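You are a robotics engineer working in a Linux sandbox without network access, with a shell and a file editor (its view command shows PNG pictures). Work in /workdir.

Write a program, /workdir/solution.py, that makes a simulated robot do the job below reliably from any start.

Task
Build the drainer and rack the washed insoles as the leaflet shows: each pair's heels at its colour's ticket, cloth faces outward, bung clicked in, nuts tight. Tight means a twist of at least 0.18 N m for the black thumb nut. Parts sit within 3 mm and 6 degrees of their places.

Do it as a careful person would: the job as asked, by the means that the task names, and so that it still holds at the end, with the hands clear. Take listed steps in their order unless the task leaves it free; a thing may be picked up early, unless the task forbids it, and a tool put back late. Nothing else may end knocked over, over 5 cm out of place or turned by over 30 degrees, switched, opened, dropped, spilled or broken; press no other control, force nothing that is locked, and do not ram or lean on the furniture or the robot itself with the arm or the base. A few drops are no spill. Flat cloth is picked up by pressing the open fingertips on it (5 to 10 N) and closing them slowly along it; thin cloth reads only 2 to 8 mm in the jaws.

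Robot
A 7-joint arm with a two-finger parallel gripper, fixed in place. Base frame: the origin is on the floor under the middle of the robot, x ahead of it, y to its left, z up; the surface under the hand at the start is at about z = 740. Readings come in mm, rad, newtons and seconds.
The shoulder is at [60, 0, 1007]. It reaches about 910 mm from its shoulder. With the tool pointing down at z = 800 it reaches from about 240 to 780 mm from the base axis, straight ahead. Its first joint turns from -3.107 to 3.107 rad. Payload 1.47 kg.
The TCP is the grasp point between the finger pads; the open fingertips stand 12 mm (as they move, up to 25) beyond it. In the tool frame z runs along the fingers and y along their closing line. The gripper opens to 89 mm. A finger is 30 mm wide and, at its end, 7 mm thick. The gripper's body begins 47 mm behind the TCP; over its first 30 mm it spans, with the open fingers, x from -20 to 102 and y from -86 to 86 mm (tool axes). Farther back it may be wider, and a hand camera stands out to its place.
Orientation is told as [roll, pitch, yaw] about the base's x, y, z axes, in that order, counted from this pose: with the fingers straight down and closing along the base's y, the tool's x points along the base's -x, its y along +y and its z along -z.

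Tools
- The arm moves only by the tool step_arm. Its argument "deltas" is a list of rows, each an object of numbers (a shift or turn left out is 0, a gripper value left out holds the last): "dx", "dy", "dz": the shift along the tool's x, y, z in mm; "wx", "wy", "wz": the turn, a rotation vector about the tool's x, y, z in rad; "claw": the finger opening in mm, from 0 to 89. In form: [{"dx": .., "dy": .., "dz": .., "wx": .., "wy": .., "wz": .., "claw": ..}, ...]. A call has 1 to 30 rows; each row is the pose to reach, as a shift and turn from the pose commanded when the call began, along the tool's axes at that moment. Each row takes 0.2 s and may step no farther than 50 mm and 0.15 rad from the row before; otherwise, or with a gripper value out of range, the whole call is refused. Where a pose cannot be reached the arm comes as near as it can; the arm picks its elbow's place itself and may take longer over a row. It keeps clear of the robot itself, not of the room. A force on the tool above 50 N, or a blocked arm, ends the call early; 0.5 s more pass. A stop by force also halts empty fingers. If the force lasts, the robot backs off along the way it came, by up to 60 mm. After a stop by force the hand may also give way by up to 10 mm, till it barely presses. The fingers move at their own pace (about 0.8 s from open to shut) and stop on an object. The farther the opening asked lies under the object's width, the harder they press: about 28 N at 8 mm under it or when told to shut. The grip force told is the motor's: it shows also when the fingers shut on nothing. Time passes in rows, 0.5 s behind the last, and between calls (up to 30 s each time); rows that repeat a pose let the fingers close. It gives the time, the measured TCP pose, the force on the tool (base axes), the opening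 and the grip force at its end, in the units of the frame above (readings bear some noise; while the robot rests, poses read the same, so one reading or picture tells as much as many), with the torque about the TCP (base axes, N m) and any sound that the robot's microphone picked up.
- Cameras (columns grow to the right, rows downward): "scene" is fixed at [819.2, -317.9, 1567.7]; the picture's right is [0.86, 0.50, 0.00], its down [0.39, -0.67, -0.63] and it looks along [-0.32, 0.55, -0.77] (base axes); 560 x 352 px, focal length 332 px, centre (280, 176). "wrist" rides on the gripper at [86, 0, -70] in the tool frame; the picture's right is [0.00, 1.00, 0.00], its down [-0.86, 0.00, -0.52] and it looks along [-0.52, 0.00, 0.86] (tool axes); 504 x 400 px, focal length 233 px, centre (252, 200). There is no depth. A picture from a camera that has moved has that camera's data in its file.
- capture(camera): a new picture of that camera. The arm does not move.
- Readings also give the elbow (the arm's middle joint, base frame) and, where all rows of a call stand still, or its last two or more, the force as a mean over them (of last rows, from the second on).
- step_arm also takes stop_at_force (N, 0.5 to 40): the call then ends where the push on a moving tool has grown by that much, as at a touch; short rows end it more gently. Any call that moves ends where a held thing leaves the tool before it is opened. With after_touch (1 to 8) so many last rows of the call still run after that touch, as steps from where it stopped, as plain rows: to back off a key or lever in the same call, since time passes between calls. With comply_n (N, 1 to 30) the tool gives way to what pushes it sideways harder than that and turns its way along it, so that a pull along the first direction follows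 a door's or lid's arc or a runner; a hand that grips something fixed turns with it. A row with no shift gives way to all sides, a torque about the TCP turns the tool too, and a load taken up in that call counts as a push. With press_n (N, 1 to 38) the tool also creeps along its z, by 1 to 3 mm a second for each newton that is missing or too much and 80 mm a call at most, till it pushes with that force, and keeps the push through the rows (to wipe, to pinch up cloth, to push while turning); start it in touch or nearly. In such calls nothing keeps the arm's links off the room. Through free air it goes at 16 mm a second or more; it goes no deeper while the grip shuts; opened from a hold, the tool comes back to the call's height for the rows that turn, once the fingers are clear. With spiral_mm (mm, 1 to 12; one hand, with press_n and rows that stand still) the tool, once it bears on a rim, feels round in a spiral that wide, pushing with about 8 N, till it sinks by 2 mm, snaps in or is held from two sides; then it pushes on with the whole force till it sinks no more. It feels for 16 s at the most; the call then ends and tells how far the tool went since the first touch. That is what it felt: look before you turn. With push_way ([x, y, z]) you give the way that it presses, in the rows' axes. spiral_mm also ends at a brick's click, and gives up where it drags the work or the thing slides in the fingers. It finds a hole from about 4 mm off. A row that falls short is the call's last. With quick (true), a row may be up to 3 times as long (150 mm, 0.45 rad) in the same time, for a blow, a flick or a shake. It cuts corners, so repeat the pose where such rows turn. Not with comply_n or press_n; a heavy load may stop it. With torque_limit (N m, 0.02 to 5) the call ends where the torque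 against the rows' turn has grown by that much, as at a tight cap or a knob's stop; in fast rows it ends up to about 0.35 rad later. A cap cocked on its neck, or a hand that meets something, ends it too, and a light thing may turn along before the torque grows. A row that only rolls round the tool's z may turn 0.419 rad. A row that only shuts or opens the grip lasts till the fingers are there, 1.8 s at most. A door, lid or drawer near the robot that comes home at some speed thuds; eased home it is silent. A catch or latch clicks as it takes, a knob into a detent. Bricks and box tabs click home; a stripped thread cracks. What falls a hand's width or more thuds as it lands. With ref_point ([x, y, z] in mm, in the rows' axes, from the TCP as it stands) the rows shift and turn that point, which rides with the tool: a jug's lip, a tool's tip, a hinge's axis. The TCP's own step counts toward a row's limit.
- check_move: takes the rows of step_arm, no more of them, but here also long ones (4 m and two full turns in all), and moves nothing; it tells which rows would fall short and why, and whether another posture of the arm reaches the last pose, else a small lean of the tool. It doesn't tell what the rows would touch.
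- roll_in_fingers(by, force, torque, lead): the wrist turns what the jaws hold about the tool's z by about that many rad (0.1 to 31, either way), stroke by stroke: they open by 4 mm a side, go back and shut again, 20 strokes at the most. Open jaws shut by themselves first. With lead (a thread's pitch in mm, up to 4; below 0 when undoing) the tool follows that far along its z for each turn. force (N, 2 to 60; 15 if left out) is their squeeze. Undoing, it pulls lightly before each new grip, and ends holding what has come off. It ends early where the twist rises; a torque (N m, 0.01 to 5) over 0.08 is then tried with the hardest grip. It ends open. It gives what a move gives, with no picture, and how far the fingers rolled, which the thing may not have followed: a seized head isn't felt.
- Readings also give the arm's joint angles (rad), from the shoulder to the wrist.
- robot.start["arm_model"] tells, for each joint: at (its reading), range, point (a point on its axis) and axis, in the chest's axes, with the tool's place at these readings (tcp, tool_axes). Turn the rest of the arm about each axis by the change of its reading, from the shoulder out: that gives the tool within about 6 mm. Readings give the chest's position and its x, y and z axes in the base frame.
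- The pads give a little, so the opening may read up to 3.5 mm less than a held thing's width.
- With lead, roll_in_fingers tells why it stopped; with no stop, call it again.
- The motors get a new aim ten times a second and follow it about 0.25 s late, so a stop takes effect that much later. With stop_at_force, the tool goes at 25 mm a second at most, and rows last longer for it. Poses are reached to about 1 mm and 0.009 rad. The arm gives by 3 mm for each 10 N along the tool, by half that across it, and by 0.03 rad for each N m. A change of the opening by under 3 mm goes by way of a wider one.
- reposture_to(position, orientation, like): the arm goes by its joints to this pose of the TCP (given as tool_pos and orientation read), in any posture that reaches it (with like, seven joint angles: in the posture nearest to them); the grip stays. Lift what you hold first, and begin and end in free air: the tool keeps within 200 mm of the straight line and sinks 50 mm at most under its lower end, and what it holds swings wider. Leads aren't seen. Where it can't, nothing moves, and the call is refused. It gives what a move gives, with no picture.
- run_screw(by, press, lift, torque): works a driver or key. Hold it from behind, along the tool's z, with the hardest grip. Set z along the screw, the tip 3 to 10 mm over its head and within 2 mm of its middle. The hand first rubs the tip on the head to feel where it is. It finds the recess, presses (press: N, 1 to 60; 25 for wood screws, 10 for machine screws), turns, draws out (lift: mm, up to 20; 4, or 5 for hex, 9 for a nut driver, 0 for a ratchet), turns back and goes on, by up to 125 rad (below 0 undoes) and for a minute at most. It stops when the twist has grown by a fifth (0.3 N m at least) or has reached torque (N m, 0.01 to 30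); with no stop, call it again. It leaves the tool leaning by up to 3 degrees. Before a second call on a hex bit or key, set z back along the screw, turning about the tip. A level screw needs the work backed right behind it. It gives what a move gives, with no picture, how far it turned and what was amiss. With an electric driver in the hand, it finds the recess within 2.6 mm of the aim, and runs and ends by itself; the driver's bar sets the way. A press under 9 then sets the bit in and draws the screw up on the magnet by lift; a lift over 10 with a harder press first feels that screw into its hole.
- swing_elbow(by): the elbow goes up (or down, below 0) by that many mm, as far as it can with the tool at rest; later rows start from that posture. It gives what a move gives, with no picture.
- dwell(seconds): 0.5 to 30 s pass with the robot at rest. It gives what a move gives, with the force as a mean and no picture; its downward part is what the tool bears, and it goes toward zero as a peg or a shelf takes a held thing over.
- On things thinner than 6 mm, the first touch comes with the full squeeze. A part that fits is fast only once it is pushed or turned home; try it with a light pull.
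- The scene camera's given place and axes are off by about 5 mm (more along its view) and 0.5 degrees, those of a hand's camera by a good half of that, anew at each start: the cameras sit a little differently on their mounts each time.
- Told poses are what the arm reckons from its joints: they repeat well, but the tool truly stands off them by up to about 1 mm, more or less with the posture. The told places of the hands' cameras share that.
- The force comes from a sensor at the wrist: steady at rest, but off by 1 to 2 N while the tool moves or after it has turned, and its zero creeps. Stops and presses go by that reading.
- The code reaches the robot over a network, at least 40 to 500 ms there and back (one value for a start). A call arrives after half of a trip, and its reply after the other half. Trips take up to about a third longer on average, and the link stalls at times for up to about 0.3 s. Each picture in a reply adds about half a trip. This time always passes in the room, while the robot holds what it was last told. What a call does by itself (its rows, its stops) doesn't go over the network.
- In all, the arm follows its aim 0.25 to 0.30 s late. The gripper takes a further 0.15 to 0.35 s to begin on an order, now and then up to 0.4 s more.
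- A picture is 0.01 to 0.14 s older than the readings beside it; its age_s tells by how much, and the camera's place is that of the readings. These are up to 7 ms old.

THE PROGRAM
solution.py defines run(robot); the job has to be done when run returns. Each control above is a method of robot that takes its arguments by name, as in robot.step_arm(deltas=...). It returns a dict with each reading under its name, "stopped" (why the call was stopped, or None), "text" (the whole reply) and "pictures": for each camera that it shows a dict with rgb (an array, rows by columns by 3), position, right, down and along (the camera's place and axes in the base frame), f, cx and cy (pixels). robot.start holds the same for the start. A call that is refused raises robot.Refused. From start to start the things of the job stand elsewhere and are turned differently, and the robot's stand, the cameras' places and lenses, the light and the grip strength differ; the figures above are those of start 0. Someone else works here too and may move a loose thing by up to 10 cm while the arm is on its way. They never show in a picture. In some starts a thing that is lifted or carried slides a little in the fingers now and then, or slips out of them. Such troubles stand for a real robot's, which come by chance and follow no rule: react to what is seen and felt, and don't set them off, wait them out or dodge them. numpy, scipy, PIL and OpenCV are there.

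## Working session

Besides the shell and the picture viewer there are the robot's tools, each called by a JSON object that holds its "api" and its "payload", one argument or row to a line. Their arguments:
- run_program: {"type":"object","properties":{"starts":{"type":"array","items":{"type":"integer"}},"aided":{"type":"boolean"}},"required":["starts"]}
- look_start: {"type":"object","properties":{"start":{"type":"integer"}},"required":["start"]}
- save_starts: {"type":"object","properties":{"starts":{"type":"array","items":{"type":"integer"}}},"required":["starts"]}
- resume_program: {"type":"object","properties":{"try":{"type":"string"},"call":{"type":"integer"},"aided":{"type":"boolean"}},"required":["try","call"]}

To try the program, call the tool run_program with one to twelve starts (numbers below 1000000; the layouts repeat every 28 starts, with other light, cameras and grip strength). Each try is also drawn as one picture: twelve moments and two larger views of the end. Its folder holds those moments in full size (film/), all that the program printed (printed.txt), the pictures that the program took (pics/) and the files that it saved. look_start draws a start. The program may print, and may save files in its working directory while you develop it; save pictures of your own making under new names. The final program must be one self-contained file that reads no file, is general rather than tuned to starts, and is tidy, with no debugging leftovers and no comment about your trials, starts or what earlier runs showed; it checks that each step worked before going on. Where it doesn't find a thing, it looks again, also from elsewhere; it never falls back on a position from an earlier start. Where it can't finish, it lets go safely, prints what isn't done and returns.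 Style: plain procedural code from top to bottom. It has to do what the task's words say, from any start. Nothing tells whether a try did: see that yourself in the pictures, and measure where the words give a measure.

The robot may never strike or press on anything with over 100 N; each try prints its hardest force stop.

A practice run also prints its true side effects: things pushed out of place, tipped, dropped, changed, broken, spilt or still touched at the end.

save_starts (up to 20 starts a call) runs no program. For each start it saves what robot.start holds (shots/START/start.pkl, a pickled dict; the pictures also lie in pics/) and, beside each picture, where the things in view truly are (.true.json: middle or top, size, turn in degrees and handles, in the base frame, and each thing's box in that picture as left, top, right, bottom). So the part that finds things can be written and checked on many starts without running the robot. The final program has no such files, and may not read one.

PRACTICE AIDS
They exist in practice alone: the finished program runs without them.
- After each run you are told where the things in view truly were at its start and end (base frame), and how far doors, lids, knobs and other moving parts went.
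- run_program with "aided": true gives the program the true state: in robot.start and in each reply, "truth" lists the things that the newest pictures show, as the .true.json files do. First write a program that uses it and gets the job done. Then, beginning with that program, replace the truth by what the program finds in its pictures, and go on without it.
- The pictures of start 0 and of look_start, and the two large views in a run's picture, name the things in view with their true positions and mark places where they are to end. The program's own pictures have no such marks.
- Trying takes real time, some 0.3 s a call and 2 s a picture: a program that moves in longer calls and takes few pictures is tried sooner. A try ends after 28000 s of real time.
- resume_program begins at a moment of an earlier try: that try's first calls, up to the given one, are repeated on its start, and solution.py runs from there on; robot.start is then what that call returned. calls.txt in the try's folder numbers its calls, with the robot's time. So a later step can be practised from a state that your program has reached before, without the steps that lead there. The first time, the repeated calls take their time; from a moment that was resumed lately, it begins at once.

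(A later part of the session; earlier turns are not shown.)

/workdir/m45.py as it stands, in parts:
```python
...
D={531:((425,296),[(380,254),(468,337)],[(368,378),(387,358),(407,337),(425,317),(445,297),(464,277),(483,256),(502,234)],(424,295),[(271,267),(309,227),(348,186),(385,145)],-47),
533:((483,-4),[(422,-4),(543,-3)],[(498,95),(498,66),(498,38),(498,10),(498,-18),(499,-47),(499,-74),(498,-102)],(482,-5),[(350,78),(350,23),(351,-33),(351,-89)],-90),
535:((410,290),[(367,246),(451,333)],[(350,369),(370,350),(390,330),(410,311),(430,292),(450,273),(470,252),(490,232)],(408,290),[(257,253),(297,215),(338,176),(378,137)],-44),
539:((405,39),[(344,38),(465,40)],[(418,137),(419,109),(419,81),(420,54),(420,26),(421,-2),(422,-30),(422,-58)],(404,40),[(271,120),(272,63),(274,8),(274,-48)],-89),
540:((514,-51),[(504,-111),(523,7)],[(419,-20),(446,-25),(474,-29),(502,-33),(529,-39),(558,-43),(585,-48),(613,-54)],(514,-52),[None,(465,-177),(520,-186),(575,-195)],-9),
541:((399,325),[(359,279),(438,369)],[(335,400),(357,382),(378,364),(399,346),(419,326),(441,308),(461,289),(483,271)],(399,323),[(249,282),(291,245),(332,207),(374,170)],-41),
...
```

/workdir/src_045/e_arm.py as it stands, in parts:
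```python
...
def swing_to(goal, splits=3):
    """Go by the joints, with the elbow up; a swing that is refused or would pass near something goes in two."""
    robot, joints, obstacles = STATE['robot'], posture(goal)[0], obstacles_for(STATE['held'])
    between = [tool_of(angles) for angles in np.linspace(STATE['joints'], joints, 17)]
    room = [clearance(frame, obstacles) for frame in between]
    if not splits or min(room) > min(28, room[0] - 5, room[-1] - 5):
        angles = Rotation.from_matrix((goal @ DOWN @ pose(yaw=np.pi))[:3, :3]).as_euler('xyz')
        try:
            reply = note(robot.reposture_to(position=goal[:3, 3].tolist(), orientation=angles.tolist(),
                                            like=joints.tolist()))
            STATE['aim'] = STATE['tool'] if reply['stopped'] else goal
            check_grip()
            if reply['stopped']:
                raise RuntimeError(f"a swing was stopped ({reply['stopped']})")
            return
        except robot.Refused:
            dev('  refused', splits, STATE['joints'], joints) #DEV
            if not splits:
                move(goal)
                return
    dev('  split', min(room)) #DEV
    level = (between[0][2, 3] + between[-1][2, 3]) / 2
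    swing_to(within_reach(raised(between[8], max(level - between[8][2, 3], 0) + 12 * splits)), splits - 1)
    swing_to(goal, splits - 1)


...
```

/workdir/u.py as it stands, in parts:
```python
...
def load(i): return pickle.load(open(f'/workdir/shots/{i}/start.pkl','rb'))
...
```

View /workdir/v/end45.png

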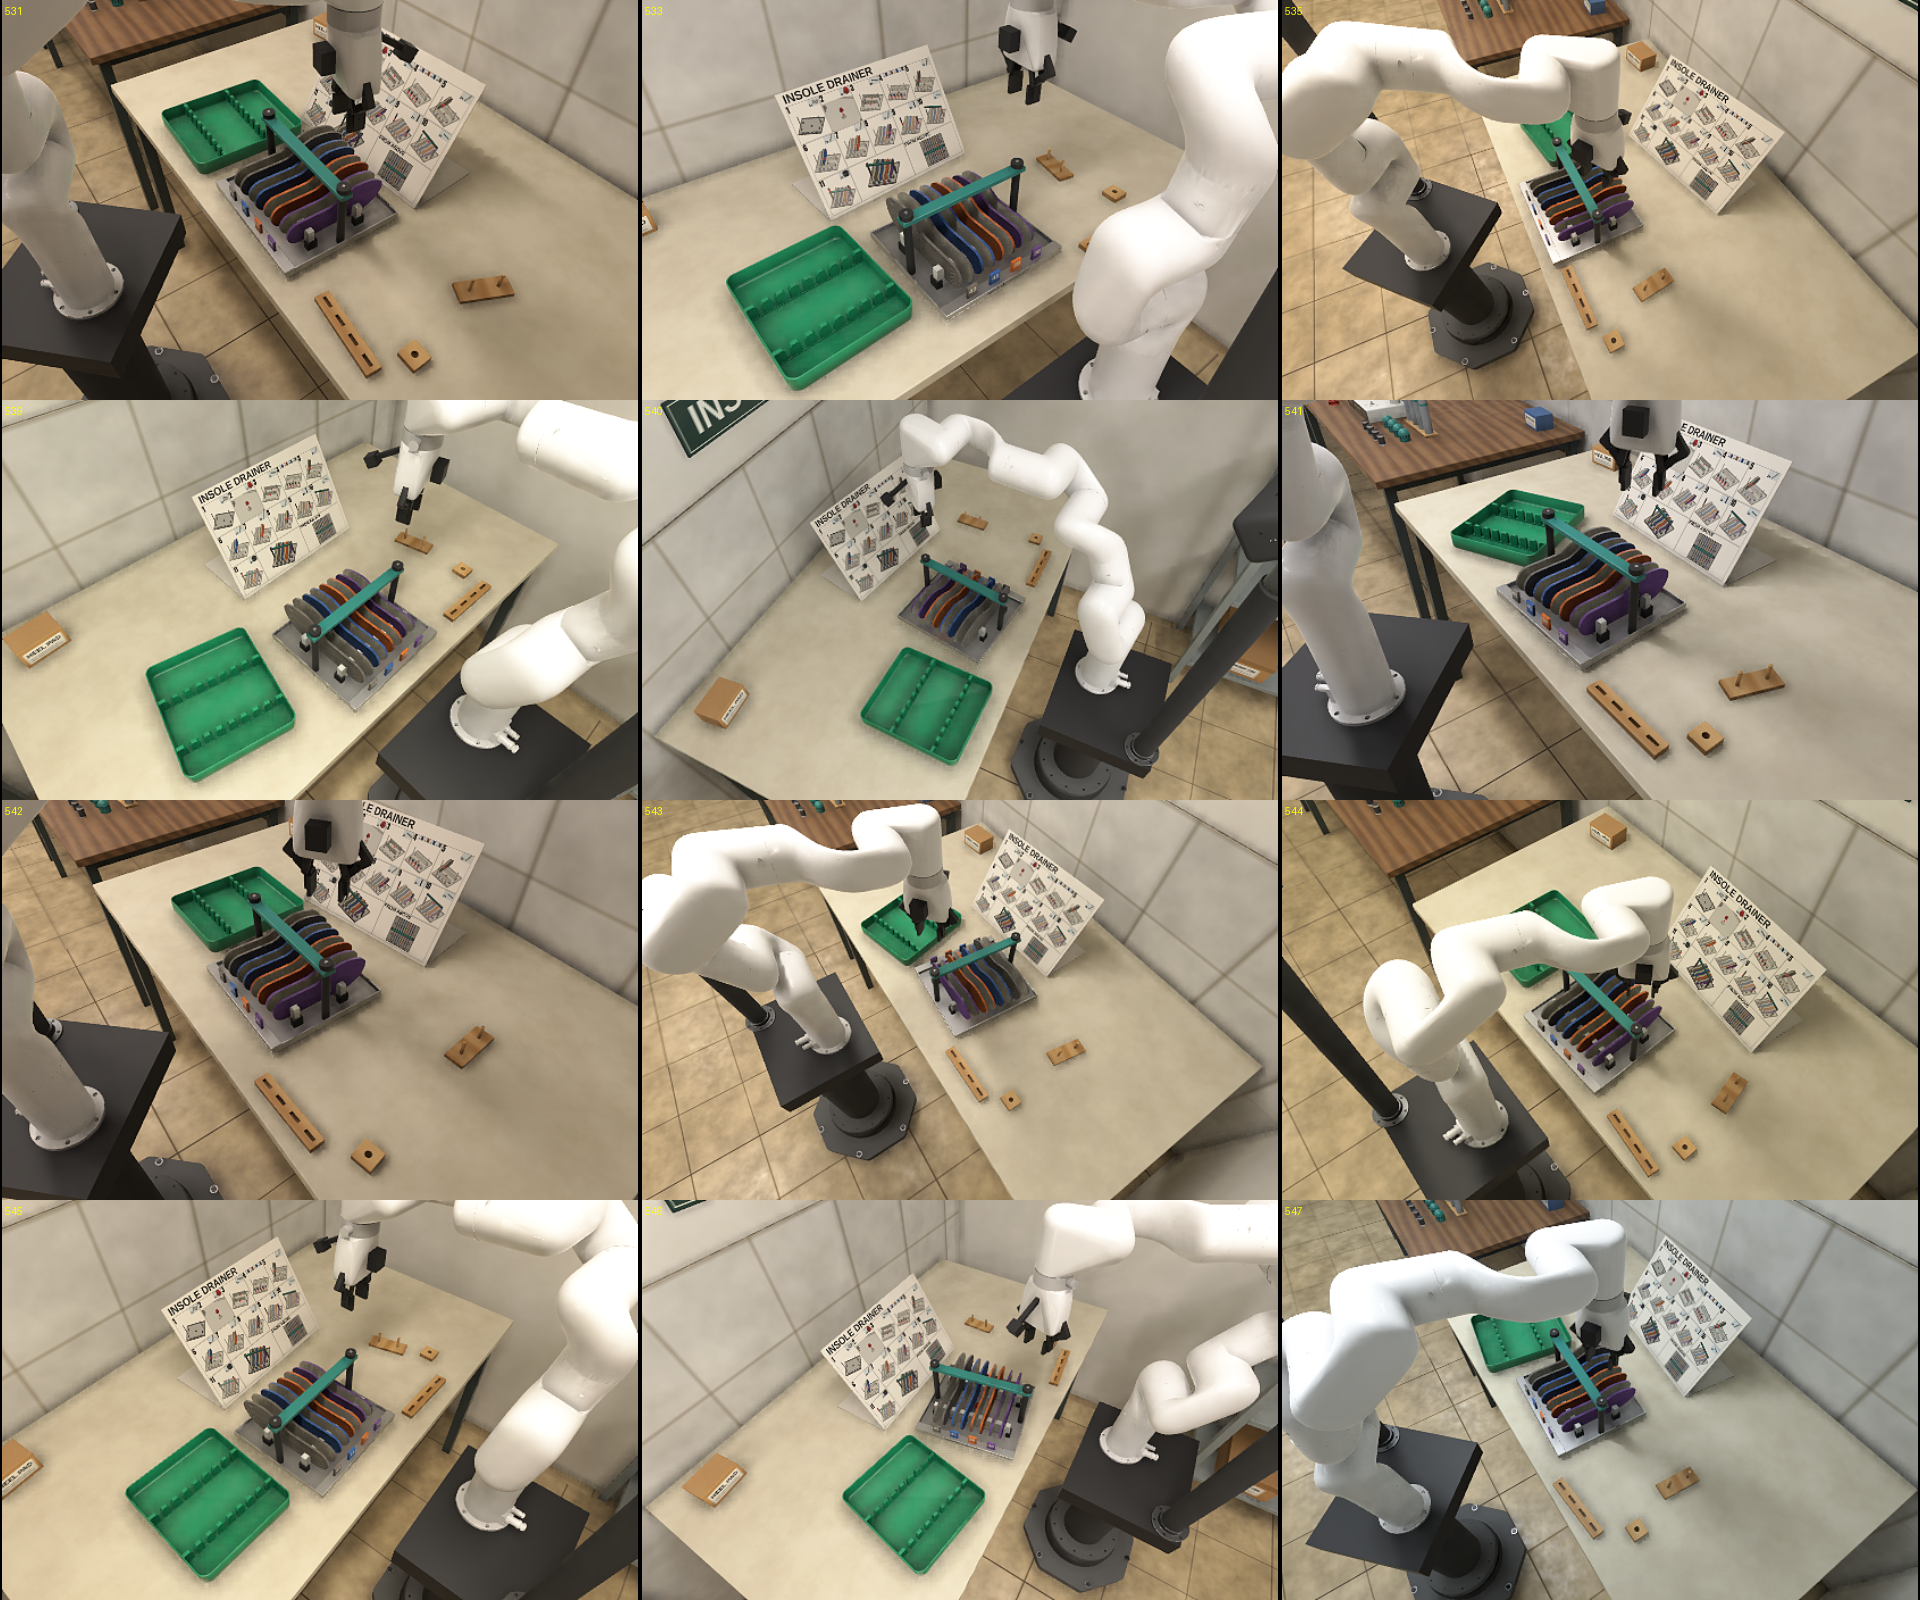

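```bash
cd /workdir && cat runs/045_start541/pics/920_wrist.json | head -c 600; echo; python - <<'E'
import glob,json,cv2,numpy as np
exec(open('m45.py').read().split('for s,')[0])
ims=[]
for s,(p,c,i,h,t,y) in D.items():
    F=sorted(glob.glob(f'runs/045_start{s}/pics/*wrist.png'),key=lambda f:int(f.split('/')[-1].split('_')[0]))[-36:]
    a=np.radians(y);ex=np.array([np.cos(a),np.sin(a),0]);ey=np.array([-np.sin(a),np.cos(a),0]);C=np.array([*p,800.])
    P=np.array([C+u*ex+v*ey for u in(-115,115) for v in(-140,120)])
    best=None
    for f in F:
        j=json.load(open(f[:-3]+'json'))
        d=P-j['position'];z=d@j['along'];uv=np.c_[d@j['right']/z*j['f']+j['cx'],d@j['down']/z*j['f']+j['cy']]
        if z.min()<20: continue
        out=np.maximum(0,np.maximum(-uv,uv-(504,260))).sum()+0.7*abs((j['position']-C)@ex)
        if best is None or out<best[0]: best=(out,f,uv)
    im=cv2.imread(best[1]);uv=best[2];lo=np.clip(uv.min(0)-10,0,None).astype(int);hi=np.minimum(uv.max(0)+10,(504,400)).astype(int)
    im=im[lo[1]:hi[1],lo[0]:hi[0]];k=min(620/im.shape[1],440/im.shape[0]);im=cv2.resize(im,None,fx=k,fy=k,interpolation=cv2.INTER_CUBIC)
    im=(255*(im/255.)**0.7).astype('uint8')
    o=np.zeros((440,620,3),'uint8');o[:im.shape[0],:im.shape[1]]=im[:440,:620];cv2.putText(o,str(s),(5,20),0,0.7,(0,0,255),2);ims.append(o)
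cv2.imwrite('v/a.png',np.vstack([np.hstack(ims[i:i+3]) for i in range(0,12,3)]))
E
```

```text
{"position": [385.2, 354.6, 1090.4], "right": [0.7405, -0.6721, -0.0021], "down": [-0.6721, -0.7405, -0.008], "along": [0.0038, 0.0073, -1.0], "f": 233.1, "cx": 252.0, "cy": 200.0, "age_s": 0.057}
```

View /workdir/v/a.png

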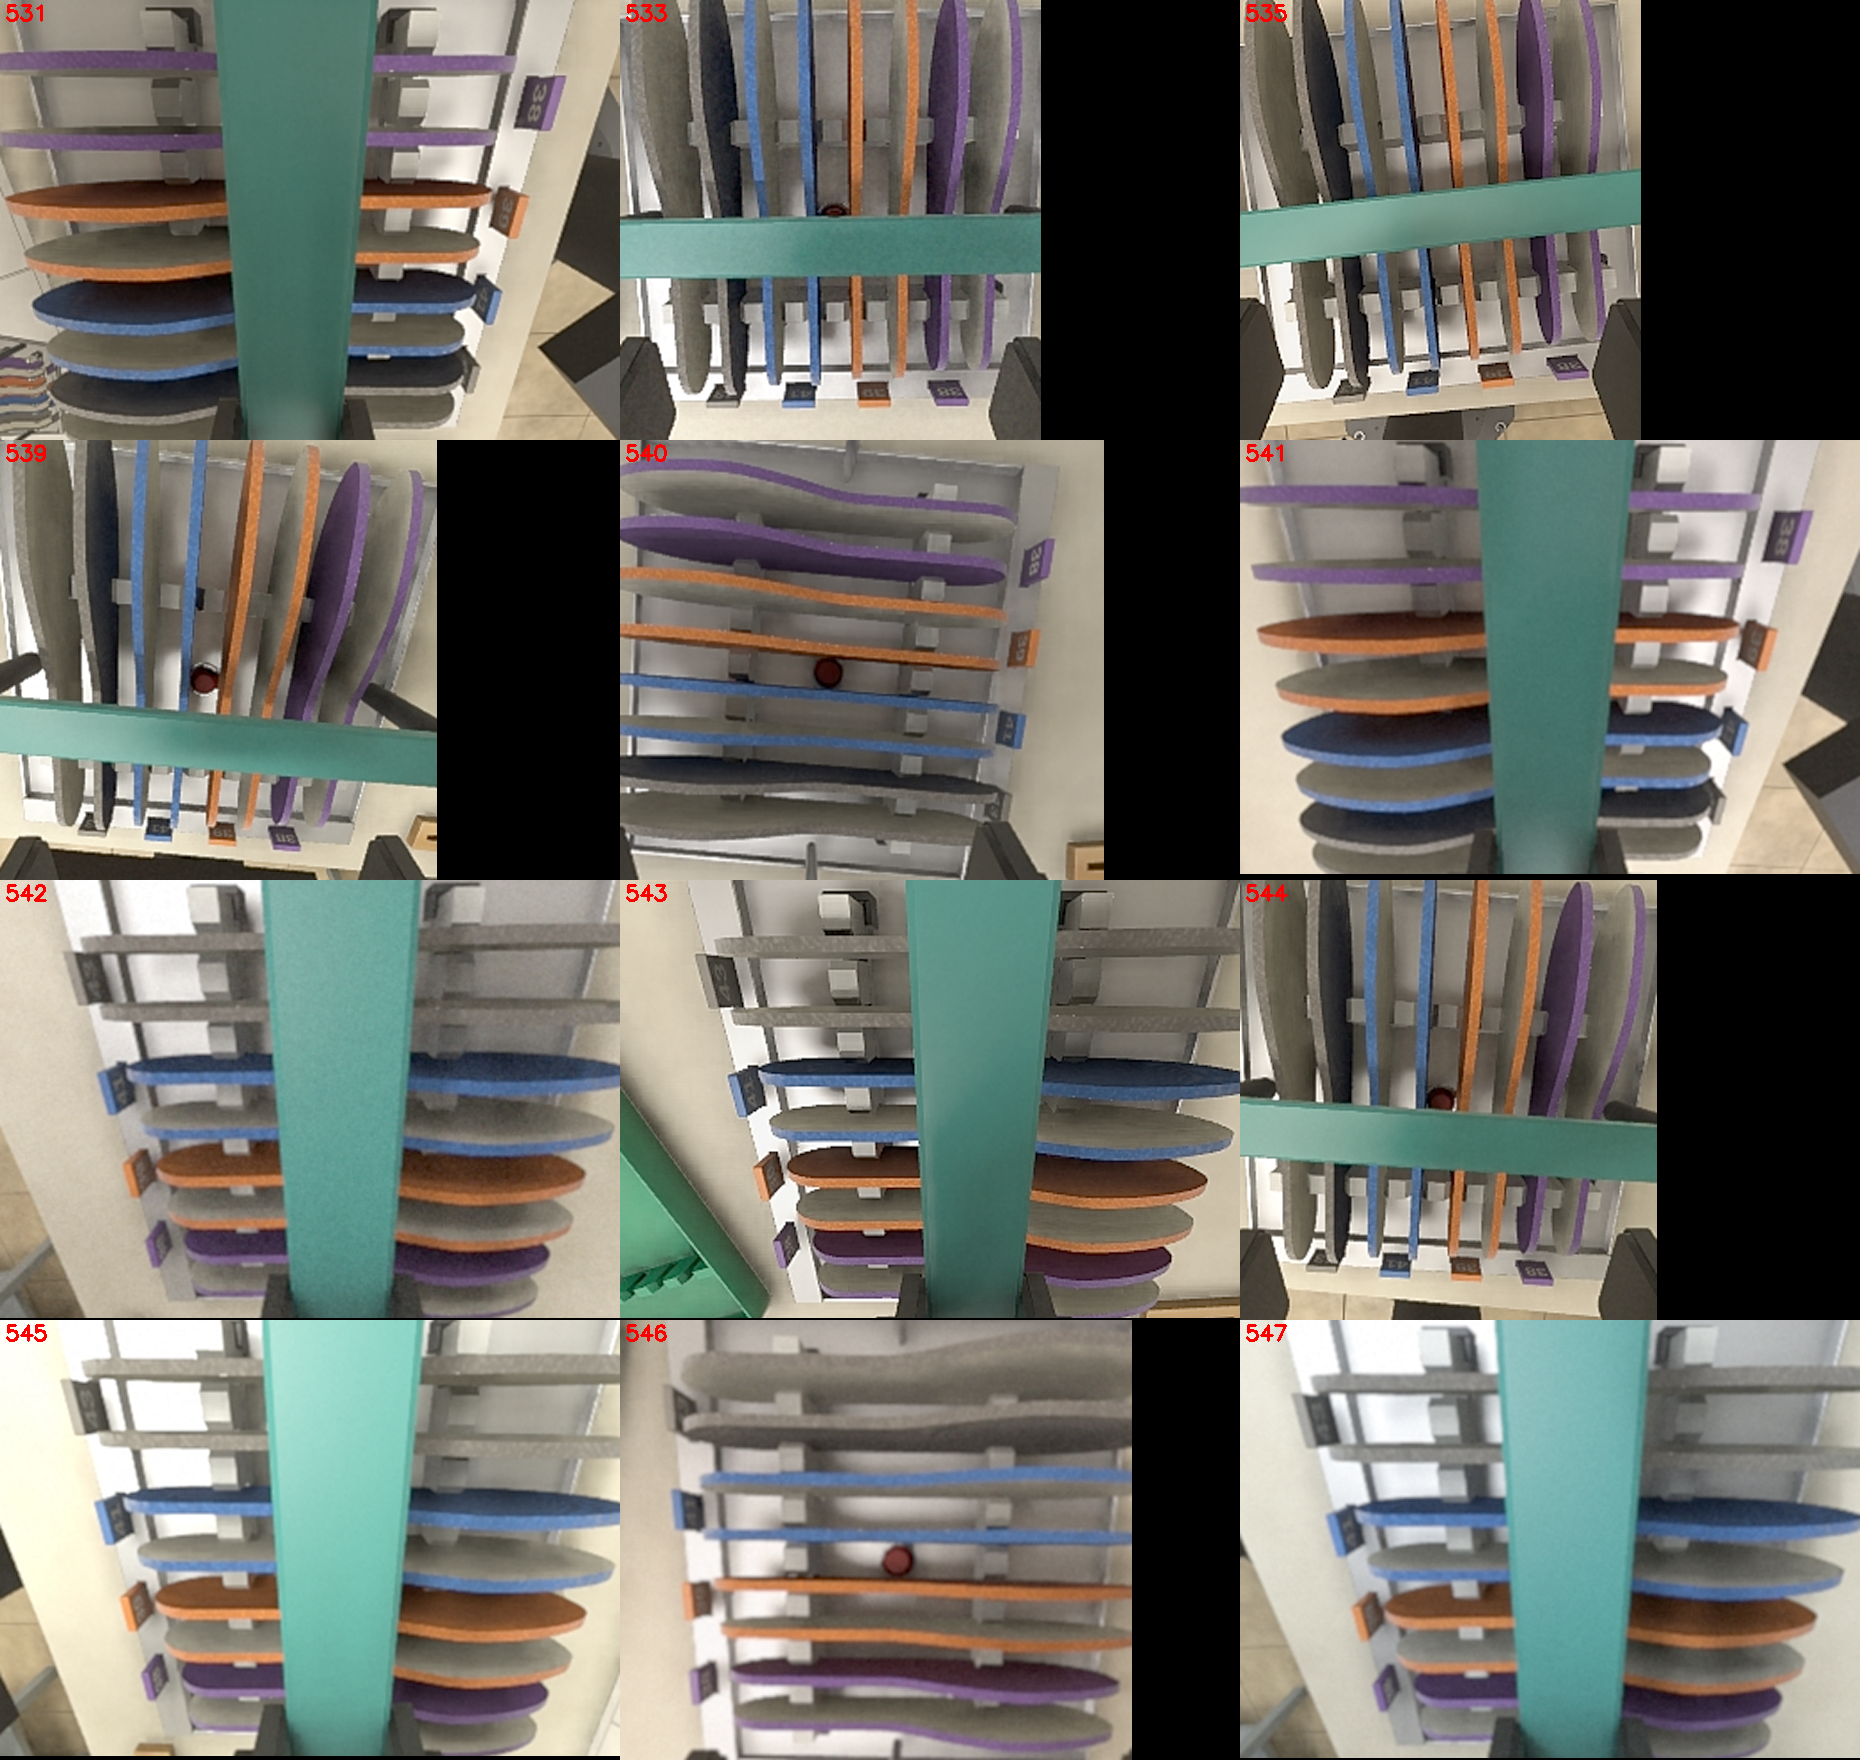

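```bash
cd /workdir && cmp solution.py runs/045_start547/solution.py && echo identical; grep -nE "^(import|from) |open\(|imread|imwrite|pickle|truth|np\.(load|save)" solution.py; grep -n "^TIGHT" solution.py; cat runs/045_start*/printed.txt | sort | uniq -c
```

```text
identical
7:import functools
8:import itertools
10:import cv2
11:import numpy as np
12:from numpy.linalg import inv, norm
13:from scipy.ndimage import maximum_filter1d
14:from scipy.optimize import linear_sum_assignment
15:from scipy.spatial.transform import Rotation
52:TIGHT = 0.22  # N m felt at the wrist: the 0.18 asked for and a margin
     12 The drainer is built and the insoles are racked.
      2 Trouble with the black nut: it is not where it was.
      2 Trouble with the black post: it did not go home.
      1 Trouble with the black post: it slipped out of the fingers.
      1 Trouble with the orange ticket: it slipped out of the fingers.
      1 Trouble with the red bung: it is not where it was.
      1 Trouble with the red bung: the fingers did not get hold of it.
      1 Trouble with the white comb: it slipped out of the fingers.
```

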